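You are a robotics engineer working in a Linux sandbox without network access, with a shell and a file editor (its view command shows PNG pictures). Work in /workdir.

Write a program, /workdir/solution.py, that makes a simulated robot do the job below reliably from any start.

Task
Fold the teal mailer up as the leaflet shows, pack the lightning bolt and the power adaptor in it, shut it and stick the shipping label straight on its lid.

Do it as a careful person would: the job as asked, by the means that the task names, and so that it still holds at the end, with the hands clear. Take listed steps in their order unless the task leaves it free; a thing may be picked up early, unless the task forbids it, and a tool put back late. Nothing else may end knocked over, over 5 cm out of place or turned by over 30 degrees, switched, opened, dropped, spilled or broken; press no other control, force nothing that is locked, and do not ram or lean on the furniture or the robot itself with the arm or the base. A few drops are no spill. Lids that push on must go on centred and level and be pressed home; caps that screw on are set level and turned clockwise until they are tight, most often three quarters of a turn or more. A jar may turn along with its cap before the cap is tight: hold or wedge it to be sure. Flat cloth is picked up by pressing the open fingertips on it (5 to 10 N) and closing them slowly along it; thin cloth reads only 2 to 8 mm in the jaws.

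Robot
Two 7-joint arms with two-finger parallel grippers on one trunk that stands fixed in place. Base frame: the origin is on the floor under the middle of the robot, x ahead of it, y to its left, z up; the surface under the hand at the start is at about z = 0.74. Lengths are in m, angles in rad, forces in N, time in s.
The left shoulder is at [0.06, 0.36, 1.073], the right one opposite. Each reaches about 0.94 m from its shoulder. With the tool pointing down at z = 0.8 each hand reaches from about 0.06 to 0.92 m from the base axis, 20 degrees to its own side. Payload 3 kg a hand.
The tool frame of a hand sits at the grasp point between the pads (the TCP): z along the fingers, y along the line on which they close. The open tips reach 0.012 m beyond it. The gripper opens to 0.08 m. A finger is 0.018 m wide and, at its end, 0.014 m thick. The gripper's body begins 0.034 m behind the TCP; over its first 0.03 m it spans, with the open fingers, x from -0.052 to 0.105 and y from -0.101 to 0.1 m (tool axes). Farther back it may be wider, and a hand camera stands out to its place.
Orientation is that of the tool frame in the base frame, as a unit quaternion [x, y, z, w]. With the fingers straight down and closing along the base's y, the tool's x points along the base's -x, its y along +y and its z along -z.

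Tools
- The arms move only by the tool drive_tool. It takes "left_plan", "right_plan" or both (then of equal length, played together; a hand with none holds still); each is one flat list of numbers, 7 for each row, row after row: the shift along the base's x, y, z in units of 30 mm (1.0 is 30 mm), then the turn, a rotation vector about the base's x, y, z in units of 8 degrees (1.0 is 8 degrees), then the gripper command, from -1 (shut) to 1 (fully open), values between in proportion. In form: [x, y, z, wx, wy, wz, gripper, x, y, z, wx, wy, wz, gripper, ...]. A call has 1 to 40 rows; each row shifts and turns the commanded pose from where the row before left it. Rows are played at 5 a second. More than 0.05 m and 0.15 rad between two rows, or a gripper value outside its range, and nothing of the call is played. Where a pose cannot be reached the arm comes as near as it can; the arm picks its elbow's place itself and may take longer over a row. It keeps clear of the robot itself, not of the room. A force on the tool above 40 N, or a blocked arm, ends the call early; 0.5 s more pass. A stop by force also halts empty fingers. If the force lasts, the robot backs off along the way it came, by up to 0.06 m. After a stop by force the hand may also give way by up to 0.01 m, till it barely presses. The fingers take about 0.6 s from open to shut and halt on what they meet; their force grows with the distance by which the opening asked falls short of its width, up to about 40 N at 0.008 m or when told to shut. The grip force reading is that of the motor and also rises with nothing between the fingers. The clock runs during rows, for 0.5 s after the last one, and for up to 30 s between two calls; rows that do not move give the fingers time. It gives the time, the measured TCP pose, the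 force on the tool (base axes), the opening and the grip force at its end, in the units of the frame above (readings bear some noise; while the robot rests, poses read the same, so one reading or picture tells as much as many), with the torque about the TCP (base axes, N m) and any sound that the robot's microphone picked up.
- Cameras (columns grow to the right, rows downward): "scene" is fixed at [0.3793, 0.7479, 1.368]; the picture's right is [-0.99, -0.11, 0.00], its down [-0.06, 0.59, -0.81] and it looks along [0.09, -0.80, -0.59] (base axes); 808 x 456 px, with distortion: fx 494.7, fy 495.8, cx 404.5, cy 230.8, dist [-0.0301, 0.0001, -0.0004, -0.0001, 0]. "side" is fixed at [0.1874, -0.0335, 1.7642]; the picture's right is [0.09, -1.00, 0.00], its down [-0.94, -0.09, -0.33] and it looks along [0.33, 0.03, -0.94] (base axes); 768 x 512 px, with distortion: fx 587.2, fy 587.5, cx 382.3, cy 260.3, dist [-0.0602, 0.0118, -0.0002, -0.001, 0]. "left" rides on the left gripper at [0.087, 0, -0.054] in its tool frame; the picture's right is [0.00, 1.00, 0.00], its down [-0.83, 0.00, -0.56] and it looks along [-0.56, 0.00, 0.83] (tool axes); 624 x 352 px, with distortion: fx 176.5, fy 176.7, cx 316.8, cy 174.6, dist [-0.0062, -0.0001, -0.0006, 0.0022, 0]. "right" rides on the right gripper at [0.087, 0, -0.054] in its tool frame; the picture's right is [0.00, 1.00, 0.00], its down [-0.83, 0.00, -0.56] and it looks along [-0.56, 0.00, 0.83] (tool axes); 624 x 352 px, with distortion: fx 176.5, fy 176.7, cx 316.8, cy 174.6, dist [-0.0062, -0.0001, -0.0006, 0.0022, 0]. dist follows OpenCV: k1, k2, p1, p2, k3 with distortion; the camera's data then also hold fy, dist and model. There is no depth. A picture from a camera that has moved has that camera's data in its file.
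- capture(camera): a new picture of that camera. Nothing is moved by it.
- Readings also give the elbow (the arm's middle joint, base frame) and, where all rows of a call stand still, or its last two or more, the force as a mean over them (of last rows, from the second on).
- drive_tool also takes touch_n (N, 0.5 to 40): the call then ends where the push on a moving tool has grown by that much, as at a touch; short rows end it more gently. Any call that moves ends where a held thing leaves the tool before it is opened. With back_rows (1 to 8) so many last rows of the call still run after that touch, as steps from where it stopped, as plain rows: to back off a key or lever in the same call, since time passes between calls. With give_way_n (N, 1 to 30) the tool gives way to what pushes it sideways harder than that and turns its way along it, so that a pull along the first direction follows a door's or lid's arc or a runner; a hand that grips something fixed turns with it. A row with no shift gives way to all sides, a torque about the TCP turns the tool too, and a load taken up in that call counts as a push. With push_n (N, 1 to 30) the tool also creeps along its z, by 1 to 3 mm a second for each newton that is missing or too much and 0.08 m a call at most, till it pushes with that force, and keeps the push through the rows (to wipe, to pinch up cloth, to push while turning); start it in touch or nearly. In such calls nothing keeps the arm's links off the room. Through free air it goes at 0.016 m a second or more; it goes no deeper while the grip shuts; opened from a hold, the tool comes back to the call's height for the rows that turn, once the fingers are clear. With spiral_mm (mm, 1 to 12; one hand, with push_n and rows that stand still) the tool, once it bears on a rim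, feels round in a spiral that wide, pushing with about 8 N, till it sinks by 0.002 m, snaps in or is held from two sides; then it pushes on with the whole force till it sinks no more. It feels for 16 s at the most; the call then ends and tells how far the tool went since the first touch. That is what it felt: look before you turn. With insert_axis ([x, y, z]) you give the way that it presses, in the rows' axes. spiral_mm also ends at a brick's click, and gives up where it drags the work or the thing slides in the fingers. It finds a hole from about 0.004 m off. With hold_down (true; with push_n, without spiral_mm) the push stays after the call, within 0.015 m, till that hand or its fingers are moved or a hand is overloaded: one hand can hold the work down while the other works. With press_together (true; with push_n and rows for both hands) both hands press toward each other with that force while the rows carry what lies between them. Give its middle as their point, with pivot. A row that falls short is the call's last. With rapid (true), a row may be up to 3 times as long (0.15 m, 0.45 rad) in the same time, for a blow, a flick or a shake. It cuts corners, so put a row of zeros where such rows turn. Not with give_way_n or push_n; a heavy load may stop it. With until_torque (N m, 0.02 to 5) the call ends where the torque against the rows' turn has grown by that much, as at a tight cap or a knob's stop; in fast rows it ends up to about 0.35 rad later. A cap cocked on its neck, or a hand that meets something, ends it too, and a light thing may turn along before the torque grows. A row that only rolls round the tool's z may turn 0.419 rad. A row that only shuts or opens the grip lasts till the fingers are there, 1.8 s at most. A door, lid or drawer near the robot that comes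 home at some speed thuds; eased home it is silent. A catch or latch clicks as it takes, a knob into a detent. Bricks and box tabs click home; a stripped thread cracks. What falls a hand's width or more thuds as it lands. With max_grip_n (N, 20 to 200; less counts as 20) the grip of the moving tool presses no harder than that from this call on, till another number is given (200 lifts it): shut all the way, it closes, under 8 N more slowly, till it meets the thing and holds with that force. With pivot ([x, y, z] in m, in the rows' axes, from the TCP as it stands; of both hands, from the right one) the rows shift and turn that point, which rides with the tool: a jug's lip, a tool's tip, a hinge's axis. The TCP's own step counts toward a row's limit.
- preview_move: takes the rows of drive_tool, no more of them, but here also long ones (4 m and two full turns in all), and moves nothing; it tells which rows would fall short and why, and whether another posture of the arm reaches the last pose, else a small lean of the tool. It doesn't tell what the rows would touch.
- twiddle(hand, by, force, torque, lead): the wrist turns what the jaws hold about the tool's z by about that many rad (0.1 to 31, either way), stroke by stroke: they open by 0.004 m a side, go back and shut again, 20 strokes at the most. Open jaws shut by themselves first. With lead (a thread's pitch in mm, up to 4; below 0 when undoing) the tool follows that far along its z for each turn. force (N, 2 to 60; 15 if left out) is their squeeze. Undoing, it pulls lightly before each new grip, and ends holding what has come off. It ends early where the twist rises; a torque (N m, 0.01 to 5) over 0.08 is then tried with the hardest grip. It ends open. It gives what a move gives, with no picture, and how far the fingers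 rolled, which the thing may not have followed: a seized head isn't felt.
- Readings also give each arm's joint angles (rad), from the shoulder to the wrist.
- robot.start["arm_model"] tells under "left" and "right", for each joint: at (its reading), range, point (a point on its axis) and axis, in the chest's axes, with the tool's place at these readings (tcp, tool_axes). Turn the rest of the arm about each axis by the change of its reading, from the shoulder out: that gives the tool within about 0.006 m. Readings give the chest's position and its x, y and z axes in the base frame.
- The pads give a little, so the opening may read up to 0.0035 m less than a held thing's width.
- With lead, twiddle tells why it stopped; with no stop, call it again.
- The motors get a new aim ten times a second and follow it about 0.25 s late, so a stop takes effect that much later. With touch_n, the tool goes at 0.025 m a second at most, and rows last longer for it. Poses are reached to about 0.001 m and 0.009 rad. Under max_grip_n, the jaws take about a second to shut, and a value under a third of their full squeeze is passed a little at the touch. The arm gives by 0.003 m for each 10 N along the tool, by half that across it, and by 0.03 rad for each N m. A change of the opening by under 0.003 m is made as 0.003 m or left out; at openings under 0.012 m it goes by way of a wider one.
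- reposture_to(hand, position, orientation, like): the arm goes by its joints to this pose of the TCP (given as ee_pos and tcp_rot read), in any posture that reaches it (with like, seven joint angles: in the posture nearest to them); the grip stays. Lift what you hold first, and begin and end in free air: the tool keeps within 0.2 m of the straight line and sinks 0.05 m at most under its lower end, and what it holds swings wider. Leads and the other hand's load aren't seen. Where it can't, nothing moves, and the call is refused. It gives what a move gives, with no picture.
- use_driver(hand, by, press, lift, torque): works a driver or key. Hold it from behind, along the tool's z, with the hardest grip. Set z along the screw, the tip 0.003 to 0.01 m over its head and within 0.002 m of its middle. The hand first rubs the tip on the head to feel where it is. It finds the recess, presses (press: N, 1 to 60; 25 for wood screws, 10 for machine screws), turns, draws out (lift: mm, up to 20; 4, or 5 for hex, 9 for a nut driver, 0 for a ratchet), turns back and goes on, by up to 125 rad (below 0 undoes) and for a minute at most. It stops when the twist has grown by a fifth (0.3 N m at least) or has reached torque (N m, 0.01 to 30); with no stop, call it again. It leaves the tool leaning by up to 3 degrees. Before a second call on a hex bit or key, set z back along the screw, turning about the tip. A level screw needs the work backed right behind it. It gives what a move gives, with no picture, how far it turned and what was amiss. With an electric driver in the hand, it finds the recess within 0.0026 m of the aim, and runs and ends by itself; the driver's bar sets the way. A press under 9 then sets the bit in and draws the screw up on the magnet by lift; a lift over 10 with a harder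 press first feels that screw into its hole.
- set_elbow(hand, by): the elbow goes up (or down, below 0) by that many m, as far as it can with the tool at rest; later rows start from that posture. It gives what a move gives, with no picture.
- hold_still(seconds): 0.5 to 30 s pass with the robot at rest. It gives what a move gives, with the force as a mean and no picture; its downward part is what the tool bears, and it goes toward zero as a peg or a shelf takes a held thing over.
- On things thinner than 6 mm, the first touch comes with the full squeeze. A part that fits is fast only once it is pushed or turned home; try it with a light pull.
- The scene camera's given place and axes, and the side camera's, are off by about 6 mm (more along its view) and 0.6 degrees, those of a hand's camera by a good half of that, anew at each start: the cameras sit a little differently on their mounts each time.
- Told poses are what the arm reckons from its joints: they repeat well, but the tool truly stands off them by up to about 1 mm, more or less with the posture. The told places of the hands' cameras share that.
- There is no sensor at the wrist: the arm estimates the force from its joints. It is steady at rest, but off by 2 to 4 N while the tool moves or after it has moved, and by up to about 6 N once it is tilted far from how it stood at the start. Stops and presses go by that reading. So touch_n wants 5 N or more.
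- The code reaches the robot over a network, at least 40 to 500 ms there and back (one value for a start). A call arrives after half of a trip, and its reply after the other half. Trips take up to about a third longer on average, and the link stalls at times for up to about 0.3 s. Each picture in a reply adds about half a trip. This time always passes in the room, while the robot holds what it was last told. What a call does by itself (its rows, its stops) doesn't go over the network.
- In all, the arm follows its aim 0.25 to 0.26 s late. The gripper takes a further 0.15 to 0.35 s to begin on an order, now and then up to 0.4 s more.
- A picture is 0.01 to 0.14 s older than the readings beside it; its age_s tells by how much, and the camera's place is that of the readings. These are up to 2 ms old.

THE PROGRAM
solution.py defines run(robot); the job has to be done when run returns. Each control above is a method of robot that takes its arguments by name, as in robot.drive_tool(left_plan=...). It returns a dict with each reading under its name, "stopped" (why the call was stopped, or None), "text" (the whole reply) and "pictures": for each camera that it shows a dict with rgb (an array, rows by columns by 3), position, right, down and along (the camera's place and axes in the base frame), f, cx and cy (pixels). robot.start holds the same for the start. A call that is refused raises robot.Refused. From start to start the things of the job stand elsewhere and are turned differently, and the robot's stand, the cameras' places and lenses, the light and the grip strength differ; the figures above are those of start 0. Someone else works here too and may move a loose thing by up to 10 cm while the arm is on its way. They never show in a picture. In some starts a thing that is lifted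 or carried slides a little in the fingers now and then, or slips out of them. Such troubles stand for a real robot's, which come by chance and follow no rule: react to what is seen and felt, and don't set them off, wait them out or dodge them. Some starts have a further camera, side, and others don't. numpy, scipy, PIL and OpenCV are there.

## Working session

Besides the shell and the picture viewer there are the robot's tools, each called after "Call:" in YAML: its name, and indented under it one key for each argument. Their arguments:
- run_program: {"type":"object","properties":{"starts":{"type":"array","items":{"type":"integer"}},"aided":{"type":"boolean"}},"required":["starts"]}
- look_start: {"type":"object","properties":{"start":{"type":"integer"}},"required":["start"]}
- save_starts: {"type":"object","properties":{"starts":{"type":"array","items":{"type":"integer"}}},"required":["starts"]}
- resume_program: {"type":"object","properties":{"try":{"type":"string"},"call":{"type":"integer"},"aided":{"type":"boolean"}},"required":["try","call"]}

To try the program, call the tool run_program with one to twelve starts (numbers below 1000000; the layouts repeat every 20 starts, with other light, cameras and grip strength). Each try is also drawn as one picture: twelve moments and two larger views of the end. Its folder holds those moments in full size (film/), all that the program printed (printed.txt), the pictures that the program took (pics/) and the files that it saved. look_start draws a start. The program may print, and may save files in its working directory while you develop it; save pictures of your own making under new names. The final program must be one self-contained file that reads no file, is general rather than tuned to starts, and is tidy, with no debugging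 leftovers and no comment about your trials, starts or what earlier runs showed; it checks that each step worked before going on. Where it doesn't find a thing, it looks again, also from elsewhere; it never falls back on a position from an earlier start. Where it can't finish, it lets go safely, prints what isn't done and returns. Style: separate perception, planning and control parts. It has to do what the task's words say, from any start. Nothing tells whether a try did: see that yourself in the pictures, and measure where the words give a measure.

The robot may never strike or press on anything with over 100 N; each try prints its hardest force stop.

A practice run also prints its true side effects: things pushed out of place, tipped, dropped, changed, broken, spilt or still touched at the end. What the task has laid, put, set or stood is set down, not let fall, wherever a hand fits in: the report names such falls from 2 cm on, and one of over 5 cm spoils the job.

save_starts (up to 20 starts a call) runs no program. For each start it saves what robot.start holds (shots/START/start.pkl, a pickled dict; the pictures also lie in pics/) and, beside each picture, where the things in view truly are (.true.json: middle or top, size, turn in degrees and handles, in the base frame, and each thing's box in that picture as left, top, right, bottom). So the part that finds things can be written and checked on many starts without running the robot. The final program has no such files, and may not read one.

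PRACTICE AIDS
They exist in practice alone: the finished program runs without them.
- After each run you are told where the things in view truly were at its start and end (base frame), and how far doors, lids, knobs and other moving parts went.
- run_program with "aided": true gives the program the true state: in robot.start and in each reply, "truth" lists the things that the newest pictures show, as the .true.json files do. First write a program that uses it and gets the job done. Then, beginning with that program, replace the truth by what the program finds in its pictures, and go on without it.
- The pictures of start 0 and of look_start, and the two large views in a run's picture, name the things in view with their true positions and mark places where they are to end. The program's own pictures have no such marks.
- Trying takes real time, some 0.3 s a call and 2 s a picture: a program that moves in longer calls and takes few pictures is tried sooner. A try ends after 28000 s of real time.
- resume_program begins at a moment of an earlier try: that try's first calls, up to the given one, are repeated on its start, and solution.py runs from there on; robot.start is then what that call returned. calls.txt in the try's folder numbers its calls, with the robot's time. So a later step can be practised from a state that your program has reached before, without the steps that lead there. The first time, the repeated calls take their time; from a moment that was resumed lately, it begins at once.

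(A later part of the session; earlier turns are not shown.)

Call:
run_program:
  starts: [12,14,15,16,18,19,5,10,13,0]
  aided: true

```text
start 12: the program ran to its end; ended at 861 s after 465 calls; force stops 1, the hardest at 40 N; side effects: none; picture: runs/080_start12/film.png
truly, at the start (base frame, m): teal mailer middle [0.636, -0.005, 0.741], turned 157.0 degrees; lightning bolt middle [0.575, 0.421, 0.748], turned 95.0 degrees; teal mailer inside top [0.634, -0.009, 0.743], turned 157.0 degrees; power adaptor middle [0.778, 0.179, 0.751], turned 23.0 degrees; shipping label middle [0.658, -0.345, 0.815], turned -90.0 degrees; teal mailer right lid wing middle [0.47, -0.124, 0.741], turned to 0.0 degrees (shut 90.0, open 0.0); teal mailer lid middle [0.567, -0.165, 0.741], turned to -0.0 degrees (shut 90.0, open 0.0); teal mailer tuck flap middle [0.534, -0.241, 0.741], turned to -0.0 degrees (shut 90.0, open 0.0); teal mailer right back ear middle [0.496, -0.039, 0.741], turned to 0.0 degrees (shut 90.0, open 0.0); teal mailer back wall middle [0.601, -0.086, 0.741], turned to -0.0 degrees (shut 90.0, open 0.0); teal mailer left lid wing middle [0.663, -0.207, 0.741], turned to 0.0 degrees (shut 90.0, open 0.0); teal mailer right outer wall middle [0.521, 0.044, 0.741], turned to -0.0 degrees (shut 90.0, open 0.0); teal mailer right wall top middle [0.489, 0.058, 0.741], turned to 0.0 degrees (shut 90.0, open 0.0); teal mailer left back ear middle [0.707, -0.13, 0.741], turned to 0.0 degrees (shut 90.0, open 0.0); teal mailer right inner wall middle [0.458, 0.072, 0.741], turned to 0.0 degrees (shut 90.0, open 0.0); teal mailer right front ear middle [0.565, 0.12, 0.741], turned to -0.0 degrees (shut 90.0, open 0.0)
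truly, at the end (base frame, m): teal mailer middle [0.479, 0.007, 0.741], turned -90.0 degrees; lightning bolt middle [0.475, 0.028, 0.751], turned 133.0 degrees; teal mailer inside top [0.483, 0.007, 0.743], turned -90.0 degrees; power adaptor middle [0.467, -0.033, 0.754], turned -2.0 degrees; shipping label middle [0.475, -0.017, 0.806], turned -90.0 degrees; teal mailer left wall top middle [0.479, 0.097, 0.805], turned to 86.8 degrees (shut 90.0, open 0.0); teal mailer right wall top middle [0.479, -0.083, 0.804], turned to 91.6 degrees (shut 90.0, open 0.0); teal mailer left lid wing middle [0.48, 0.087, 0.781], turned to 94.6 degrees (shut 90.0, open 0.0); teal mailer right lid wing middle [0.48, -0.074, 0.781], turned to 92.3 degrees (shut 90.0, open 0.0); teal mailer left outer wall middle [0.479, 0.1, 0.773], turned to 89.6 degrees (shut 90.0, open 0.0); teal mailer right outer wall middle [0.479, -0.087, 0.773], turned to 89.6 degrees (shut 90.0, open 0.0); teal mailer left inner wall middle [0.479, 0.093, 0.774], turned to 92.5 degrees (shut 90.0, open 0.0); teal mailer right inner wall middle [0.479, -0.08, 0.773], turned to 87.8 degrees (shut 90.0, open 0.0); teal mailer left front ear middle [0.447, 0.097, 0.772], turned to 89.5 degrees (shut 90.0, open 0.0); teal mailer left back ear middle [0.51, 0.097, 0.771], turned to 89.5 degrees (shut 90.0, open 0.0); teal mailer right front ear middle [0.447, -0.083, 0.772], turned to 89.5 degrees (shut 90.0, open 0.0)
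truly, parts that move: teal mailer right lid wing turns from 90 (shut) to 0 (open) degrees: 0 at the start, 0 to 159.5 on the way, 92.3 at the end; teal mailer lid turns from 90 (shut) to 0 (open) degrees: -0 at the start, -0.3 to 89.8 on the way, 89.7 at the end; teal mailer tuck flap turns from 90 (shut) to 0 (open) degrees: -0 at the start, -1 to 120 on the way, 89.8 at the end; teal mailer right back ear turns from 90 (shut) to 0 (open) degrees: 0 at the start, -16.8 to 147.2 on the way, 89.5 at the end; teal mailer back wall turns from 90 (shut) to 0 (open) degrees: -0 at the start, -0.5 to 144 on the way, 90.6 at the end; teal mailer left lid wing turns from 90 (shut) to 0 (open) degrees: 0 at the start, -44 to 163.6 on the way, 94.6 at the end; teal mailer right outer wall turns from 90 (shut) to 0 (open) degrees: -0 at the start, -2.3 to 90 on the way, 89.6 at the end; teal mailer right wall top turns from 90 (shut) to 0 (open) degrees: 0 at the start, -0.2 to 98.9 on the way, 91.6 at the end
Trouble in shutting the lid: stopped in row 7 (right hand): the force on the tool passed its limit at 40 N (the readings are from after the stop)

start 14: the program ran to its end; ended at 1003 s after 497 calls; force stops 0; side effects: none; picture: runs/080_start14/film.png
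truly, at the start (base frame, m): teal mailer middle [0.344, -0.038, 0.741], turned -87.0 degrees; lightning bolt middle [0.399, 0.246, 0.748], turned 169.0 degrees; teal mailer inside top [0.348, -0.038, 0.743], turned -87.0 degrees; power adaptor middle [0.559, 0.179, 0.751], turned -84.0 degrees; shipping label middle [0.541, -0.337, 0.815], turned -114.0 degrees; label feeder middle [0.576, -0.353, 0.777], turned -114.0 degrees; teal mailer right back ear middle [0.436, -0.149, 0.741], turned to 0.0 degrees (shut 90.0, open 0.0); teal mailer right inner wall middle [0.354, -0.232, 0.741], turned to 0.0 degrees (shut 90.0, open 0.0); teal mailer right wall top middle [0.352, -0.198, 0.741], turned to 0.0 degrees (shut 90.0, open 0.0); teal mailer right lid wing middle [0.524, -0.135, 0.741], turned to 0.0 degrees (shut 90.0, open 0.0); teal mailer right outer wall middle [0.35, -0.163, 0.741], turned to -0.0 degrees (shut 90.0, open 0.0); teal mailer left lid wing middle [0.513, 0.076, 0.741], turned to 0.0 degrees (shut 90.0, open 0.0); pink neon reel middle [0.825, 0.28, 0.758], turned 12.0 degrees; teal mailer back wall middle [0.432, -0.034, 0.741], turned to -0.0 degrees (shut 90.0, open 0.0); teal mailer tuck flap middle [0.601, -0.025, 0.741], turned to -0.0 degrees (shut 90.0, open 0.0); teal mailer right front ear middle [0.263, -0.157, 0.741], turned to -0.0 degrees (shut 90.0, open 0.0)
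truly, at the end (base frame, m): teal mailer middle [0.479, 0.005, 0.741], turned -90.0 degrees; lightning bolt middle [0.477, 0.029, 0.751], turned 135.0 degrees; teal mailer inside top [0.483, 0.004, 0.743], turned -90.0 degrees; power adaptor middle [0.47, -0.033, 0.754], turned 0.0 degrees; shipping label middle [0.478, -0.019, 0.806], turned -90.0 degrees; teal mailer right wall top middle [0.479, -0.086, 0.804], turned to 91.3 degrees (shut 90.0, open 0.0); teal mailer left wall top middle [0.479, 0.095, 0.805], turned to 87.5 degrees (shut 90.0, open 0.0); teal mailer right lid wing middle [0.48, -0.077, 0.781], turned to 90.5 degrees (shut 90.0, open 0.0); teal mailer left lid wing middle [0.48, 0.086, 0.781], turned to 92.4 degrees (shut 90.0, open 0.0); teal mailer right outer wall middle [0.479, -0.089, 0.773], turned to 89.6 degrees (shut 90.0, open 0.0); teal mailer left outer wall middle [0.479, 0.098, 0.773], turned to 89.6 degrees (shut 90.0, open 0.0); teal mailer right inner wall middle [0.479, -0.082, 0.773], turned to 88.0 degrees (shut 90.0, open 0.0); teal mailer left inner wall middle [0.479, 0.091, 0.774], turned to 91.9 degrees (shut 90.0, open 0.0); teal mailer left front ear middle [0.448, 0.095, 0.772], turned to 89.5 degrees (shut 90.0, open 0.0); teal mailer left back ear middle [0.511, 0.095, 0.771], turned to 89.5 degrees (shut 90.0, open 0.0); teal mailer lid middle [0.48, 0.005, 0.804], turned to 89.6 degrees (shut 90.0, open 0.0)
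truly, parts that move: teal mailer right back ear turns from 90 (shut) to 0 (open) degrees: 0 at the start, -16.3 to 147.1 on the way, 89.5 at the end; teal mailer right inner wall turns from 90 (shut) to 0 (open) degrees: 0 at the start, -0.2 to 99.2 on the way, 88 at the end; teal mailer right wall top turns from 90 (shut) to 0 (open) degrees: 0 at the start, -0.4 to 99.3 on the way, 91.3 at the end; teal mailer right lid wing turns from 90 (shut) to 0 (open) degrees: 0 at the start, -0.3 to 159.7 on the way, 90.5 at the end; teal mailer right outer wall turns from 90 (shut) to 0 (open) degrees: -0 at the start, -2.3 to 90.2 on the way, 89.6 at the end; teal mailer left lid wing turns from 90 (shut) to 0 (open) degrees: 0 at the start, -37.9 to 159.4 on the way, 92.4 at the end; teal mailer back wall turns from 90 (shut) to 0 (open) degrees: -0 at the start, -0.3 to 143.7 on the way, 90.7 at the end; teal mailer tuck flap turns from 90 (shut) to 0 (open) degrees: -0 at the start, -0 to 119.3 on the way, 90 at the end

start 15: the program ran to its end; ended at 909 s after 460 calls; force stops 0; side effects: none; picture: runs/080_start15/film.png
truly, at the start (base frame, m): teal mailer middle [0.54, 0.119, 0.741], turned -104.0 degrees; lightning bolt middle [0.76, 0.286, 0.748], turned 38.0 degrees; teal mailer inside top [0.544, 0.118, 0.743], turned -104.0 degrees; power adaptor middle [0.825, 0.162, 0.751], turned 58.0 degrees; shipping label middle [0.676, -0.284, 0.815], turned -84.0 degrees; teal mailer left wall top middle [0.58, 0.273, 0.741], turned to 0.0 degrees (shut 90.0, open 0.0); teal mailer left outer wall middle [0.571, 0.24, 0.741], turned to -0.0 degrees (shut 90.0, open 0.0); teal mailer left inner wall middle [0.588, 0.307, 0.741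], turned to 0.0 degrees (shut 90.0, open 0.0); teal mailer left front ear middle [0.485, 0.251, 0.741], turned to -0.0 degrees (shut 90.0, open 0.0); teal mailer left back ear middle [0.653, 0.208, 0.741], turned to 0.0 degrees (shut 90.0, open 0.0); teal mailer front wall middle [0.455, 0.14, 0.741], turned to 0.0 degrees (shut 90.0, open 0.0); teal mailer back wall middle [0.626, 0.097, 0.741], turned to -0.0 degrees (shut 90.0, open 0.0); label feeder middle [0.713, -0.28, 0.777], turned -84.0 degrees; teal mailer left lid wing middle [0.735, 0.177, 0.741], turned to 0.0 degrees (shut 90.0, open 0.0); teal mailer lid middle [0.709, 0.075, 0.741], turned to -0.0 degrees (shut 90.0, open 0.0); teal mailer right lid wing middle [0.683, -0.027, 0.741], turned to 0.0 degrees (shut 90.0, open 0.0)
truly, at the end (base frame, m): teal mailer middle [0.483, 0.006, 0.741], turned -89.0 degrees; lightning bolt middle [0.482, 0.028, 0.751], turned 136.0 degrees; teal mailer inside top [0.487, 0.006, 0.743], turned -89.0 degrees; power adaptor middle [0.476, -0.031, 0.754], turned 180.0 degrees; shipping label middle [0.483, -0.017, 0.804], turned -89.0 degrees; teal mailer right wall top middle [0.484, -0.084, 0.805], turned to 88.6 degrees (shut 90.0, open 0.0); teal mailer left wall top middle [0.482, 0.097, 0.805], turned to 87.4 degrees (shut 90.0, open 0.0); teal mailer right lid wing middle [0.485, -0.074, 0.779], turned to 93.2 degrees (shut 90.0, open 0.0); teal mailer left lid wing middle [0.483, 0.087, 0.779], turned to 93.3 degrees (shut 90.0, open 0.0); teal mailer right outer wall middle [0.484, -0.087, 0.773], turned to 89.6 degrees (shut 90.0, open 0.0); teal mailer left outer wall middle [0.482, 0.1, 0.773], turned to 89.6 degrees (shut 90.0, open 0.0); teal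 mailer right inner wall middle [0.484, -0.08, 0.774], turned to 90.8 degrees (shut 90.0, open 0.0); teal mailer left inner wall middle [0.482, 0.093, 0.774], turned to 92.0 degrees (shut 90.0, open 0.0); teal mailer right front ear middle [0.452, -0.084, 0.772], turned to 89.5 degrees (shut 90.0, open 0.0); teal mailer right back ear middle [0.515, -0.083, 0.771], turned to 89.5 degrees (shut 90.0, open 0.0); teal mailer left back ear middle [0.513, 0.097, 0.771], turned to 89.5 degrees (shut 90.0, open 0.0)
truly, parts that move: teal mailer left wall top turns from 90 (shut) to 0 (open) degrees: 0 at the start, -0.3 to 89.6 on the way, 87.4 at the end; teal mailer left outer wall turns from 90 (shut) to 0 (open) degrees: -0 at the start, -0.2 to 90.4 on the way, 89.6 at the end; teal mailer left inner wall turns from 90 (shut) to 0 (open) degrees: 0 at the start, 0 to 122 on the way, 92 at the end; teal mailer left front ear turns from 90 (shut) to 0 (open) degrees: -0 at the start, -17.4 to 147.5 on the way, 89.5 at the end; teal mailer left back ear turns from 90 (shut) to 0 (open) degrees: 0 at the start, -14.8 to 152.6 on the way, 89.5 at the end; teal mailer front wall turns from 90 (shut) to 0 (open) degrees: 0 at the start, 0 to 144.4 on the way, 89.4 at the end; teal mailer back wall turns from 90 (shut) to 0 (open) degrees: -0 at the start, -0.4 to 143.2 on the way, 90.9 at the end; teal mailer left lid wing turns from 90 (shut) to 0 (open) degrees: 0 at the start, -42.9 to 161.6 on the way, 93.3 at the end

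start 16: the program ran to its end; ended at 1115 s after 475 calls; force stops 0; side effects: none; picture: runs/080_start16/film.png
truly, at the start (base frame, m): teal mailer middle [0.423, 0.002, 0.741], turned -82.0 degrees; lightning bolt middle [0.537, 0.267, 0.748], turned -145.0 degrees; teal mailer inside top [0.427, 0.002, 0.743], turned -82.0 degrees; power adaptor middle [0.549, 0.404, 0.751], turned 160.0 degrees; shipping label middle [0.602, -0.355, 0.815], turned -65.0 degrees; label feeder middle [0.637, -0.339, 0.777], turned -65.0 degrees; teal mailer left lid wing middle [0.582, 0.13, 0.741], turned to 0.0 degrees (shut 90.0, open 0.0); teal mailer right back ear middle [0.525, -0.1, 0.741], turned to 0.0 degrees (shut 90.0, open 0.0); teal mailer right inner wall middle [0.45, -0.191, 0.741], turned to 0.0 degrees (shut 90.0, open 0.0); teal mailer right wall top middle [0.445, -0.157, 0.741], turned to 0.0 degrees (shut 90.0, open 0.0); teal mailer left back ear middle [0.493, 0.127, 0.741], turned to 0.0 degrees (shut 90.0, open 0.0); teal mailer right lid wing middle [0.611, -0.079, 0.741], turned to 0.0 degrees (shut 90.0, open 0.0); teal mailer right outer wall middle [0.44, -0.122, 0.741], turned to -0.0 degrees (shut 90.0, open 0.0); teal mailer left inner wall middle [0.397, 0.194, 0.741], turned to 0.0 degrees (shut 90.0, open 0.0); pink neon reel middle [0.875, 0.38, 0.758], turned 12.0 degrees; teal mailer left wall top middle [0.401, 0.16, 0.741], turned to 0.0 degrees (shut 90.0, open 0.0)
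truly, at the end (base frame, m): teal mailer middle [0.491, 0.008, 0.741], turned -89.0 degrees; lightning bolt middle [0.488, 0.032, 0.751], turned -46.0 degrees; teal mailer inside top [0.495, 0.008, 0.743], turned -89.0 degrees; power adaptor middle [0.485, -0.03, 0.754], turned -179.0 degrees; shipping label middle [0.486, -0.016, 0.804], turned -89.0 degrees; teal mailer left wall top middle [0.49, 0.098, 0.805], turned to 86.4 degrees (shut 90.0, open 0.0); teal mailer right wall top middle [0.493, -0.082, 0.805], turned to 88.7 degrees (shut 90.0, open 0.0); teal mailer left lid wing middle [0.491, 0.088, 0.779], turned to 94.1 degrees (shut 90.0, open 0.0); teal mailer right lid wing middle [0.494, -0.073, 0.779], turned to 94.2 degrees (shut 90.0, open 0.0); teal mailer left outer wall middle [0.49, 0.101, 0.773], turned to 89.6 degrees (shut 90.0, open 0.0); teal mailer right outer wall middle [0.493, -0.086, 0.773], turned to 89.6 degrees (shut 90.0, open 0.0); teal mailer left inner wall middle [0.49, 0.094, 0.774], turned to 93.0 degrees (shut 90.0, open 0.0); teal mailer right inner wall middle [0.493, -0.079, 0.774], turned to 90.7 degrees (shut 90.0, open 0.0); teal mailer right front ear middle [0.461, -0.083, 0.772], turned to 89.5 degrees (shut 90.0, open 0.0); teal mailer left front ear middle [0.458, 0.097, 0.772], turned to 89.5 degrees (shut 90.0, open 0.0); teal mailer left back ear middle [0.521, 0.098, 0.771], turned to 89.5 degrees (shut 90.0, open 0.0)
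truly, parts that move: teal mailer left lid wing turns from 90 (shut) to 0 (open) degrees: 0 at the start, -35.3 to 162.3 on the way, 94.1 at the end; teal mailer right back ear turns from 90 (shut) to 0 (open) degrees: 0 at the start, -16.1 to 129.7 on the way, 89.5 at the end; teal mailer right inner wall turns from 90 (shut) to 0 (open) degrees: 0 at the start, 0 to 107.2 on the way, 90.7 at the end; teal mailer right wall top turns from 90 (shut) to 0 (open) degrees: 0 at the start, 0 to 96.9 on the way, 88.7 at the end; teal mailer left back ear turns from 90 (shut) to 0 (open) degrees: 0 at the start, -16.1 to 152.3 on the way, 89.5 at the end; teal mailer right lid wing turns from 90 (shut) to 0 (open) degrees: 0 at the start, -4.2 to 163.3 on the way, 94.2 at the end; teal mailer right outer wall turns from 90 (shut) to 0 (open) degrees: -0 at the start, -1.5 to 90.4 on the way, 89.6 at the end; teal mailer left inner wall turns from 90 (shut) to 0 (open) degrees: 0 at the start, -0.1 to 119.9 on the way, 93 at the end
Trouble in rolling the right side: a hand fell short of its pose

start 18: the program ran to its end; ended at 941 s after 466 calls; force stops 0; side effects: none; picture: runs/080_start18/film.png
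truly, at the start (base frame, m): teal mailer middle [0.549, -0.008, 0.741], turned -61.0 degrees; lightning bolt middle [0.799, 0.331, 0.748], turned -48.0 degrees; teal mailer inside top [0.553, -0.006, 0.743], turned -61.0 degrees; power adaptor middle [0.525, 0.327, 0.751], turned -128.0 degrees; shipping label middle [0.655, -0.295, 0.815], turned -76.0 degrees; teal mailer left inner wall middle [0.455, 0.162, 0.741], turned to 0.0 degrees (shut 90.0, open 0.0); teal mailer right front ear middle [0.529, -0.15, 0.741], turned to -0.0 degrees (shut 90.0, open 0.0); teal mailer left wall top middle [0.472, 0.132, 0.741], turned to 0.0 degrees (shut 90.0, open 0.0); label feeder middle [0.692, -0.285, 0.777], turned -76.0 degrees; teal mailer right wall top middle [0.627, -0.148, 0.741], turned to 0.0 degrees (shut 90.0, open 0.0); teal mailer right inner wall middle [0.643, -0.178, 0.741], turned to 0.0 degrees (shut 90.0, open 0.0); teal mailer right outer wall middle [0.61, -0.117, 0.741], turned to -0.0 degrees (shut 90.0, open 0.0); teal mailer left outer wall middle [0.489, 0.102, 0.741], turned to -0.0 degrees (shut 90.0, open 0.0); teal mailer left back ear middle [0.569, 0.135, 0.741], turned to 0.0 degrees (shut 90.0, open 0.0); teal mailer front wall middle [0.472, -0.05, 0.741], turned to 0.0 degrees (shut 90.0, open 0.0); teal mailer left lid wing middle [0.651, 0.169, 0.741], turned to 0.0 degrees (shut 90.0, open 0.0)
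truly, at the end (base frame, m): teal mailer middle [0.47, 0.006, 0.741], turned -91.0 degrees; lightning bolt middle [0.468, 0.032, 0.751], turned -48.0 degrees; teal mailer inside top [0.474, 0.006, 0.743], turned -91.0 degrees; shipping label middle [0.467, -0.018, 0.804], turned -92.0 degrees; teal mailer left wall top middle [0.473, 0.097, 0.805], turned to 87.4 degrees (shut 90.0, open 0.0); teal mailer right wall top middle [0.468, -0.084, 0.805], turned to 90.3 degrees (shut 90.0, open 0.0); teal mailer left lid wing middle [0.474, 0.087, 0.779], turned to 93.7 degrees (shut 90.0, open 0.0); teal mailer right lid wing middle [0.47, -0.075, 0.779], turned to 92.3 degrees (shut 90.0, open 0.0); teal mailer left outer wall middle [0.473, 0.1, 0.773], turned to 89.6 degrees (shut 90.0, open 0.0); teal mailer right outer wall middle [0.468, -0.087, 0.773], turned to 89.6 degrees (shut 90.0, open 0.0); teal mailer left inner wall middle [0.472, 0.093, 0.774], turned to 92.0 degrees (shut 90.0, open 0.0); teal mailer right inner wall middle [0.468, -0.08, 0.773], turned to 89.0 degrees (shut 90.0, open 0.0); teal mailer left front ear middle [0.441, 0.097, 0.772], turned to 89.5 degrees (shut 90.0, open 0.0); teal mailer right back ear middle [0.499, -0.084, 0.771], turned to 89.5 degrees (shut 90.0, open 0.0); teal mailer left back ear middle [0.504, 0.096, 0.771], turned to 89.5 degrees (shut 90.0, open 0.0); teal mailer right front ear middle [0.436, -0.083, 0.772], turned to 89.5 degrees (shut 90.0, open 0.0)
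truly, parts that move: teal mailer left inner wall turns from 90 (shut) to 0 (open) degrees: 0 at the start, 0 to 120.5 on the way, 92 at the end; teal mailer right front ear turns from 90 (shut) to 0 (open) degrees: -0 at the start, -15.8 to 142.5 on the way, 89.5 at the end; teal mailer left wall top turns from 90 (shut) to 0 (open) degrees: 0 at the start, -0.3 to 89.6 on the way, 87.4 at the end; teal mailer right wall top turns from 90 (shut) to 0 (open) degrees: 0 at the start, -0.5 to 97.5 on the way, 90.3 at the end; teal mailer right inner wall turns from 90 (shut) to 0 (open) degrees: 0 at the start, -0.3 to 97.6 on the way, 89 at the end; teal mailer right outer wall turns from 90 (shut) to 0 (open) degrees: -0 at the start, -2.6 to 90.4 on the way, 89.6 at the end; teal mailer left outer wall turns from 90 (shut) to 0 (open) degrees: -0 at the start, -0.4 to 90.4 on the way, 89.6 at the end; teal mailer left back ear turns from 90 (shut) to 0 (open) degrees: 0 at the start, -14.9 to 153.5 on the way, 89.5 at the end
Trouble in making room: the power adaptor is not where it was

start 19: the program ran to its end; ended at 878 s after 465 calls; force stops 0; side effects: none; picture: runs/080_start19/film.png
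truly, at the start (base frame, m): teal mailer middle [0.592, -0.034, 0.741], turned 7.0 degrees; lightning bolt middle [0.719, 0.385, 0.748], turned 137.0 degrees; teal mailer inside top [0.591, -0.03, 0.743], turned 7.0 degrees; power adaptor middle [0.45, 0.338, 0.751], turned -143.0 degrees; shipping label middle [0.608, -0.345, 0.815], turned -90.0 degrees; teal mailer tuck flap middle [0.558, 0.221, 0.741], turned to -0.0 degrees (shut 90.0, open 0.0); teal mailer right lid wing middle [0.674, 0.153, 0.741], turned to 0.0 degrees (shut 90.0, open 0.0); teal mailer lid middle [0.569, 0.139, 0.741], turned to -0.0 degrees (shut 90.0, open 0.0); label feeder middle [0.646, -0.345, 0.777], turned -90.0 degrees; teal mailer front wall middle [0.603, -0.121, 0.741], turned to 0.0 degrees (shut 90.0, open 0.0); teal mailer left lid wing middle [0.465, 0.125, 0.741], turned to 0.0 degrees (shut 90.0, open 0.0); teal mailer left front ear middle [0.489, -0.135, 0.741], turned to -0.0 degrees (shut 90.0, open 0.0); teal mailer back wall middle [0.581, 0.053, 0.741], turned to -0.0 degrees (shut 90.0, open 0.0); teal mailer right back ear middle [0.695, 0.067, 0.741], turned to 0.0 degrees (shut 90.0, open 0.0); teal mailer right front ear middle [0.717, -0.105, 0.741], turned to -0.0 degrees (shut 90.0, open 0.0); teal mailer left outer wall middle [0.468, -0.05, 0.741], turned to -0.0 degrees (shut 90.0, open 0.0)
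truly, at the end (base frame, m): teal mailer middle [0.48, 0.008, 0.741], turned -92.0 degrees; lightning bolt middle [0.479, 0.031, 0.751], turned 132.0 degrees; teal mailer inside top [0.484, 0.008, 0.743], turned -92.0 degrees; power adaptor middle [0.471, -0.029, 0.754], turned 177.0 degrees; shipping label middle [0.476, -0.017, 0.804], turned -92.0 degrees; teal mailer left wall top middle [0.483, 0.098, 0.805], turned to 86.3 degrees (shut 90.0, open 0.0); teal mailer right wall top middle [0.476, -0.082, 0.805], turned to 89.7 degrees (shut 90.0, open 0.0); teal mailer left lid wing middle [0.484, 0.088, 0.779], turned to 93.4 degrees (shut 90.0, open 0.0); teal mailer right lid wing middle [0.478, -0.074, 0.779], turned to 91.5 degrees (shut 90.0, open 0.0); teal mailer left outer wall middle [0.483, 0.101, 0.773], turned to 89.6 degrees (shut 90.0, open 0.0); teal mailer right outer wall middle [0.476, -0.086, 0.773], turned to 89.6 degrees (shut 90.0, open 0.0); teal mailer left inner wall middle [0.483, 0.094, 0.774], turned to 93.0 degrees (shut 90.0, open 0.0); teal mailer left front ear middle [0.451, 0.099, 0.772], turned to 89.5 degrees (shut 90.0, open 0.0); teal mailer right inner wall middle [0.477, -0.078, 0.774], turned to 89.7 degrees (shut 90.0, open 0.0); teal mailer right back ear middle [0.507, -0.083, 0.771], turned to 89.5 degrees (shut 90.0, open 0.0); teal mailer left back ear middle [0.514, 0.097, 0.771], turned to 89.5 degrees (shut 90.0, open 0.0)
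truly, parts that move: teal mailer tuck flap turns from 90 (shut) to 0 (open) degrees: -0 at the start, -0.6 to 119.4 on the way, 88.1 at the end; teal mailer right lid wing turns from 90 (shut) to 0 (open) degrees: 0 at the start, -0.8 to 158.5 on the way, 91.5 at the end; teal mailer lid turns from 90 (shut) to 0 (open) degrees: -0 at the start, -0.6 to 91.5 on the way, 91.5 at the end; teal mailer front wall turns from 90 (shut) to 0 (open) degrees: 0 at the start, 0 to 143.6 on the way, 89.4 at the end; teal mailer left lid wing turns from 90 (shut) to 0 (open) degrees: 0 at the start, -34.2 to 162.1 on the way, 93.4 at the end; teal mailer left front ear turns from 90 (shut) to 0 (open) degrees: -0 at the start, -15.2 to 146.2 on the way, 89.5 at the end; teal mailer back wall turns from 90 (shut) to 0 (open) degrees: -0 at the start, -0.7 to 142.5 on the way, 90.9 at the end; teal mailer right back ear turns from 90 (shut) to 0 (open) degrees: 0 at the start, -13.2 to 147.8 on the way, 89.5 at the end

start 5: the program ran to its end; ended at 965 s after 506 calls; force stops 0; side effects: none; picture: runs/080_start5/film.png
truly, at the start (base frame, m): teal mailer middle [0.54, -0.007, 0.741], turned -116.0 degrees; lightning bolt middle [0.521, 0.299, 0.748], turned -13.0 degrees; teal mailer inside top [0.543, -0.009, 0.743], turned -116.0 degrees; power adaptor middle [0.666, 0.254, 0.751], turned -8.0 degrees; shipping label middle [0.763, -0.259, 0.815], turned -127.0 degrees; teal mailer left front ear middle [0.511, 0.134, 0.741], turned to -0.0 degrees (shut 90.0, open 0.0); teal mailer left inner wall middle [0.623, 0.168, 0.741], turned to 0.0 degrees (shut 90.0, open 0.0); teal mailer left wall top middle [0.609, 0.137, 0.741], turned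 to 0.0 degrees (shut 90.0, open 0.0); teal mailer right back ear middle [0.568, -0.148, 0.741], turned to 0.0 degrees (shut 90.0, open 0.0); teal mailer left outer wall middle [0.594, 0.106, 0.741], turned to -0.0 degrees (shut 90.0, open 0.0); teal mailer right lid wing middle [0.652, -0.177, 0.741], turned to 0.0 degrees (shut 90.0, open 0.0); teal mailer right inner wall middle [0.456, -0.182, 0.741], turned to 0.0 degrees (shut 90.0, open 0.0); teal mailer right wall top middle [0.471, -0.151, 0.741], turned to 0.0 degrees (shut 90.0, open 0.0); teal mailer right outer wall middle [0.486, -0.12, 0.741], turned to -0.0 degrees (shut 90.0, open 0.0); teal mailer front wall middle [0.46, 0.031, 0.741], turned to 0.0 degrees (shut 90.0, open 0.0); label feeder middle [0.794, -0.282, 0.777], turned -127.0 degrees
truly, at the end (base frame, m): teal mailer middle [0.479, 0.008, 0.741], turned -92.0 degrees; lightning bolt middle [0.478, 0.033, 0.751], turned -48.0 degrees; teal mailer inside top [0.483, 0.008, 0.743], turned -92.0 degrees; power adaptor middle [0.471, -0.029, 0.754], turned -3.0 degrees; shipping label middle [0.474, -0.018, 0.804], turned -93.0 degrees; teal mailer left wall top middle [0.483, 0.098, 0.805], turned to 86.5 degrees (shut 90.0, open 0.0); teal mailer right wall top middle [0.476, -0.082, 0.805], turned to 89.5 degrees (shut 90.0, open 0.0); teal mailer left lid wing middle [0.484, 0.088, 0.779], turned to 93.9 degrees (shut 90.0, open 0.0); teal mailer right lid wing middle [0.477, -0.073, 0.779], turned to 92.2 degrees (shut 90.0, open 0.0); teal mailer left outer wall middle [0.483, 0.101, 0.773], turned to 89.6 degrees (shut 90.0, open 0.0); teal mailer right outer wall middle [0.475, -0.085, 0.773], turned to 89.6 degrees (shut 90.0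, open 0.0); teal mailer left inner wall middle [0.483, 0.094, 0.774], turned to 92.8 degrees (shut 90.0, open 0.0); teal mailer right inner wall middle [0.476, -0.078, 0.774], turned to 89.9 degrees (shut 90.0, open 0.0); teal mailer left front ear middle [0.452, 0.099, 0.772], turned to 89.5 degrees (shut 90.0, open 0.0); teal mailer right front ear middle [0.444, -0.081, 0.772], turned to 89.5 degrees (shut 90.0, open 0.0); teal mailer left back ear middle [0.514, 0.097, 0.771], turned to 89.5 degrees (shut 90.0, open 0.0)
truly, parts that move: teal mailer left front ear turns from 90 (shut) to 0 (open) degrees: -0 at the start, -17 to 148.3 on the way, 89.5 at the end; teal mailer left inner wall turns from 90 (shut) to 0 (open) degrees: 0 at the start, 0 to 120.4 on the way, 92.8 at the end; teal mailer left wall top turns from 90 (shut) to 0 (open) degrees: 0 at the start, -0.3 to 88.8 on the way, 86.5 at the end; teal mailer right back ear turns from 90 (shut) to 0 (open) degrees: 0 at the start, -16.6 to 144.1 on the way, 89.5 at the end; teal mailer left outer wall turns from 90 (shut) to 0 (open) degrees: -0 at the start, -0.7 to 90.5 on the way, 89.6 at the end; teal mailer right lid wing turns from 90 (shut) to 0 (open) degrees: 0 at the start, -1.3 to 160.1 on the way, 92.2 at the end; teal mailer right inner wall turns from 90 (shut) to 0 (open) degrees: 0 at the start, 0 to 101.5 on the way, 89.9 at the end; teal mailer right wall top turns from 90 (shut) to 0 (open) degrees: 0 at the start, -0.1 to 98.4 on the way, 89.5 at the end
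Trouble in making room: the lightning bolt is not where it was

start 10: the program ran to its end; ended at 983 s after 533 calls; force stops 1, the hardest at 40 N; side effects: none; picture: runs/080_start10/film.png
truly, at the start (base frame, m): teal mailer middle [0.324, 0.005, 0.741], turned -91.0 degrees; lightning bolt middle [0.31, 0.346, 0.748], turned -87.0 degrees; teal mailer inside top [0.328, 0.005, 0.743], turned -91.0 degrees; power adaptor middle [0.51, 0.253, 0.751], turned -113.0 degrees; shipping label middle [0.478, -0.296, 0.815], turned -114.0 degrees; mailer leaflet middle [0.776, -0.063, 0.873], turned -89.0 degrees; teal mailer left inner wall middle [0.328, 0.2, 0.741], turned to 0.0 degrees (shut 90.0, open 0.0); teal mailer right lid wing middle [0.497, -0.103, 0.741], turned to 0.0 degrees (shut 90.0, open 0.0); teal mailer left lid wing middle [0.501, 0.107, 0.741], turned to 0.0 degrees (shut 90.0, open 0.0); teal mailer left back ear middle [0.413, 0.119, 0.741], turned to 0.0 degrees (shut 90.0, open 0.0); teal mailer tuck flap middle [0.581, 0.0, 0.741], turned to -0.0 degrees (shut 90.0, open 0.0); teal mailer left wall top middle [0.327, 0.165, 0.741], turned to 0.0 degrees (shut 90.0, open 0.0); teal mailer lid middle [0.498, 0.002, 0.741], turned to -0.0 degrees (shut 90.0, open 0.0); label feeder middle [0.512, -0.311, 0.777], turned -114.0 degrees; teal mailer left outer wall middle [0.327, 0.13, 0.741], turned to -0.0 degrees (shut 90.0, open 0.0); teal mailer right back ear middle [0.408, -0.111, 0.741], turned to 0.0 degrees (shut 90.0, open 0.0)
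truly, at the end (base frame, m): teal mailer middle [0.475, 0.009, 0.741], turned -95.0 degrees; lightning bolt middle [0.476, 0.035, 0.751], turned -51.0 degrees; teal mailer inside top [0.479, 0.009, 0.743], turned -95.0 degrees; power adaptor middle [0.466, -0.029, 0.754], turned -6.0 degrees; shipping label middle [0.471, -0.015, 0.804], turned -95.0 degrees; teal mailer right wall top middle [0.467, -0.081, 0.805], turned to 88.8 degrees (shut 90.0, open 0.0); teal mailer left wall top middle [0.482, 0.099, 0.805], turned to 87.1 degrees (shut 90.0, open 0.0); teal mailer right lid wing middle [0.469, -0.071, 0.779], turned to 94.4 degrees (shut 90.0, open 0.0); teal mailer right outer wall middle [0.467, -0.084, 0.773], turned to 89.6 degrees (shut 90.0, open 0.0); teal mailer left lid wing middle [0.482, 0.089, 0.779], turned to 93.7 degrees (shut 90.0, open 0.0); teal mailer right inner wall middle [0.468, -0.077, 0.774], turned to 90.5 degrees (shut 90.0, open 0.0); teal mailer left outer wall middle [0.482, 0.102, 0.773], turned to 89.6 degrees (shut 90.0, open 0.0); teal mailer right back ear middle [0.498, -0.083, 0.771], turned to 89.5 degrees (shut 90.0, open 0.0); teal mailer left inner wall middle [0.482, 0.095, 0.774], turned to 92.3 degrees (shut 90.0, open 0.0); teal mailer left front ear middle [0.45, 0.101, 0.772], turned to 89.5 degrees (shut 90.0, open 0.0); teal mailer right front ear middle [0.436, -0.078, 0.772], turned to 89.5 degrees (shut 90.0, open 0.0)
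truly, parts that move: teal mailer left inner wall turns from 90 (shut) to 0 (open) degrees: 0 at the start, 0 to 121.5 on the way, 92.3 at the end; teal mailer right lid wing turns from 90 (shut) to 0 (open) degrees: 0 at the start, -0.4 to 163.4 on the way, 94.4 at the end; teal mailer left lid wing turns from 90 (shut) to 0 (open) degrees: 0 at the start, -32.4 to 162.1 on the way, 93.7 at the end; teal mailer left back ear turns from 90 (shut) to 0 (open) degrees: 0 at the start, -18.2 to 154.3 on the way, 89.5 at the end; teal mailer tuck flap turns from 90 (shut) to 0 (open) degrees: -0 at the start, -1.9 to 119.3 on the way, 88.1 at the end; teal mailer left wall top turns from 90 (shut) to 0 (open) degrees: 0 at the start, -0.3 to 89.6 on the way, 87.1 at the end; teal mailer lid turns from 90 (shut) to 0 (open) degrees: -0 at the start, -0.1 to 91.5 on the way, 91.5 at the end; teal mailer left outer wall turns from 90 (shut) to 0 (open) degrees: -0 at the start, -0 to 90.5 on the way, 89.6 at the end
Trouble in making room: the power adaptor is not where it was
Trouble in packing the lightning bolt: a hand fell short of its pose
Trouble in creasing the right wing: stopped in row 3 (left hand): the force on the tool passed its limit at 40 N (the readings are from after the stop)

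start 13: the program ran to its end; ended at 963 s after 510 calls; force stops 6, the hardest at 40 N; side effects: none; picture: runs/080_start13/film.png
truly, at the start (base frame, m): teal mailer middle [0.335, -0.046, 0.741], turned -76.0 degrees; lightning bolt middle [0.588, 0.245, 0.748], turned 178.0 degrees; teal mailer inside top [0.339, -0.045, 0.743], turned -76.0 degrees; power adaptor middle [0.417, 0.265, 0.751], turned 141.0 degrees; shipping label middle [0.457, -0.395, 0.815], turned -69.0 degrees; label feeder middle [0.492, -0.381, 0.777], turned -69.0 degrees; teal mailer left lid wing middle [0.48, 0.097, 0.741], turned to 0.0 degrees (shut 90.0, open 0.0); pink neon reel middle [0.775, 0.33, 0.758], turned 12.0 degrees; teal mailer right lid wing middle [0.529, -0.108, 0.741], turned to 0.0 degrees (shut 90.0, open 0.0); teal mailer right back ear middle [0.446, -0.138, 0.741], turned to 0.0 degrees (shut 90.0, open 0.0); teal mailer right inner wall middle [0.38, -0.235, 0.741], turned to 0.0 degrees (shut 90.0, open 0.0); teal mailer tuck flap middle [0.585, 0.014, 0.741], turned to -0.0 degrees (shut 90.0, open 0.0); teal mailer right wall top middle [0.372, -0.202, 0.741], turned to 0.0 degrees (shut 90.0, open 0.0); teal mailer left back ear middle [0.392, 0.086, 0.741], turned to 0.0 degrees (shut 90.0, open 0.0); teal mailer right outer wall middle [0.364, -0.168, 0.741], turned to -0.0 degrees (shut 90.0, open 0.0); teal mailer lid middle [0.505, -0.005, 0.741], turned to -0.0 degrees (shut 90.0, open 0.0)
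truly, at the end (base frame, m): teal mailer middle [0.479, 0.002, 0.741], turned -90.0 degrees; lightning bolt middle [0.475, 0.024, 0.751], turned 134.0 degrees; teal mailer inside top [0.483, 0.002, 0.743], turned -90.0 degrees; power adaptor middle [0.467, -0.034, 0.754], turned 178.0 degrees; shipping label middle [0.479, -0.022, 0.806], turned -90.0 degrees; teal mailer left wall top middle [0.48, 0.093, 0.805], turned to 85.6 degrees (shut 90.0, open 0.0); teal mailer right wall top middle [0.479, -0.088, 0.805], turned to 89.6 degrees (shut 90.0, open 0.0); teal mailer left lid wing middle [0.48, 0.083, 0.781], turned to 92.7 degrees (shut 90.0, open 0.0); teal mailer right lid wing middle [0.48, -0.078, 0.781], turned to 93.3 degrees (shut 90.0, open 0.0); teal mailer left outer wall middle [0.48, 0.096, 0.773], turned to 89.6 degrees (shut 90.0, open 0.0); teal mailer left inner wall middle [0.48, 0.089, 0.774], turned to 93.7 degrees (shut 90.0, open 0.0); teal mailer right outer wall middle [0.479, -0.091, 0.773], turned to 89.6 degrees (shut 90.0, open 0.0); teal mailer right inner wall middle [0.479, -0.084, 0.774], turned to 89.8 degrees (shut 90.0, open 0.0); teal mailer left front ear middle [0.448, 0.093, 0.772], turned to 89.5 degrees (shut 90.0, open 0.0); teal mailer left back ear middle [0.511, 0.092, 0.771], turned to 89.5 degrees (shut 90.0, open 0.0); teal mailer right front ear middle [0.447, -0.088, 0.772], turned to 89.5 degrees (shut 90.0, open 0.0)
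truly, parts that move: teal mailer left lid wing turns from 90 (shut) to 0 (open) degrees: 0 at the start, -40.5 to 161.2 on the way, 92.7 at the end; teal mailer right lid wing turns from 90 (shut) to 0 (open) degrees: 0 at the start, -0.6 to 161.9 on the way, 93.3 at the end; teal mailer right back ear turns from 90 (shut) to 0 (open) degrees: 0 at the start, -13.5 to 146.7 on the way, 89.5 at the end; teal mailer right inner wall turns from 90 (shut) to 0 (open) degrees: 0 at the start, 0 to 107.6 on the way, 89.8 at the end; teal mailer tuck flap turns from 90 (shut) to 0 (open) degrees: -0 at the start, -0.8 to 119.8 on the way, 90 at the end; teal mailer right wall top turns from 90 (shut) to 0 (open) degrees: 0 at the start, -0.2 to 98.5 on the way, 89.6 at the end; teal mailer left back ear turns from 90 (shut) to 0 (open) degrees: 0 at the start, -13.5 to 155.3 on the way, 89.5 at the end; teal mailer right outer wall turns from 90 (shut) to 0 (open) degrees: -0 at the start, -2.2 to 90.4 on the way, 89.6 at the end
Trouble in standing the walls up: stopped in row 9 (right hand): the force on the tool passed its limit at 40 N (the readings are from after the stop)

start 0: the program ran to its end; ended at 924 s after 483 calls; force stops 0; side effects: none; picture: runs/080_start0/film.png
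truly, at the start (base frame, m): teal mailer middle [0.535, 0.075, 0.741], turned 140.0 degrees; lightning bolt middle [0.68, 0.281, 0.748], turned 112.0 degrees; teal mailer inside top [0.533, 0.072, 0.743], turned 140.0 degrees; power adaptor middle [0.425, 0.298, 0.751], turned 123.0 degrees; shipping label middle [0.483, -0.34, 0.815], turned -65.0 degrees; teal mailer left lid wing middle [0.502, -0.126, 0.741], turned to 0.0 degrees (shut 90.0, open 0.0); label feeder middle [0.518, -0.324, 0.777], turned -65.0 degrees; teal mailer left back ear middle [0.567, -0.065, 0.741], turned to 0.0 degrees (shut 90.0, open 0.0); teal mailer lid middle [0.422, -0.058, 0.741], turned to -0.0 degrees (shut 90.0, open 0.0); teal mailer tuck flap middle [0.368, -0.121, 0.741], turned to -0.0 degrees (shut 90.0, open 0.0); teal mailer back wall middle [0.478, 0.008, 0.741], turned to -0.0 degrees (shut 90.0, open 0.0); teal mailer right front ear middle [0.504, 0.216, 0.741], turned to -0.0 degrees (shut 90.0, open 0.0); teal mailer left outer wall middle [0.63, -0.006, 0.741], turned to -0.0 degrees (shut 90.0, open 0.0); teal mailer left wall top middle [0.657, -0.029, 0.741], turned to 0.0 degrees (shut 90.0, open 0.0); teal mailer right wall top middle [0.414, 0.179, 0.741], turned to 0.0 degrees (shut 90.0, open 0.0); teal mailer left inner wall middle [0.683, -0.051, 0.741], turned to 0.0 degrees (shut 90.0, open 0.0)
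truly, at the end (base frame, m): teal mailer middle [0.47, 0.008, 0.741], turned -90.0 degrees; lightning bolt middle [0.467, 0.03, 0.751], turned 133.0 degrees; teal mailer inside top [0.474, 0.008, 0.743], turned -90.0 degrees; power adaptor middle [0.463, -0.029, 0.754], turned 179.0 degrees; shipping label middle [0.468, -0.016, 0.806], turned -90.0 degrees; teal mailer left wall top middle [0.471, 0.098, 0.805], turned to 87.0 degrees (shut 90.0, open 0.0); teal mailer right wall top middle [0.469, -0.082, 0.805], turned to 90.0 degrees (shut 90.0, open 0.0); teal mailer left lid wing middle [0.471, 0.089, 0.781], turned to 93.5 degrees (shut 90.0, open 0.0); teal mailer right lid wing middle [0.47, -0.073, 0.781], turned to 91.4 degrees (shut 90.0, open 0.0); teal mailer left outer wall middle [0.471, 0.102, 0.773], turned to 89.6 degrees (shut 90.0, open 0.0); teal mailer right outer wall middle [0.469, -0.085, 0.773], turned to 89.6 degrees (shut 90.0, open 0.0); teal mailer left inner wall middle [0.47, 0.095, 0.774], turned to 92.4 degrees (shut 90.0, open 0.0); teal mailer right inner wall middle [0.469, -0.078, 0.774], turned to 89.3 degrees (shut 90.0, open 0.0); teal mailer left front ear middle [0.439, 0.099, 0.772], turned to 89.5 degrees (shut 90.0, open 0.0); teal mailer right front ear middle [0.438, -0.082, 0.772], turned to 89.5 degrees (shut 90.0, open 0.0); teal mailer left back ear middle [0.502, 0.098, 0.771], turned to 89.5 degrees (shut 90.0, open 0.0)
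truly, parts that move: teal mailer left lid wing turns from 90 (shut) to 0 (open) degrees: 0 at the start, -40.8 to 162.2 on the way, 93.5 at the end; teal mailer left back ear turns from 90 (shut) to 0 (open) degrees: 0 at the start, -16.4 to 153.4 on the way, 89.5 at the end; teal mailer lid turns from 90 (shut) to 0 (open) degrees: -0 at the start, -0.1 to 89.8 on the way, 89.7 at the end; teal mailer tuck flap turns from 90 (shut) to 0 (open) degrees: -0 at the start, -1.4 to 119.5 on the way, 89.9 at the end; teal mailer back wall turns from 90 (shut) to 0 (open) degrees: -0 at the start, -0.5 to 143.7 on the way, 90.6 at the end; teal mailer right front ear turns from 90 (shut) to 0 (open) degrees: -0 at the start, -15.9 to 141.5 on the way, 89.5 at the end; teal mailer left outer wall turns from 90 (shut) to 0 (open) degrees: -0 at the start, -0 to 90.4 on the way, 89.6 at the end; teal mailer left wall top turns from 90 (shut) to 0 (open) degrees: 0 at the start, -0.3 to 89.7 on the way, 87 at the end
```

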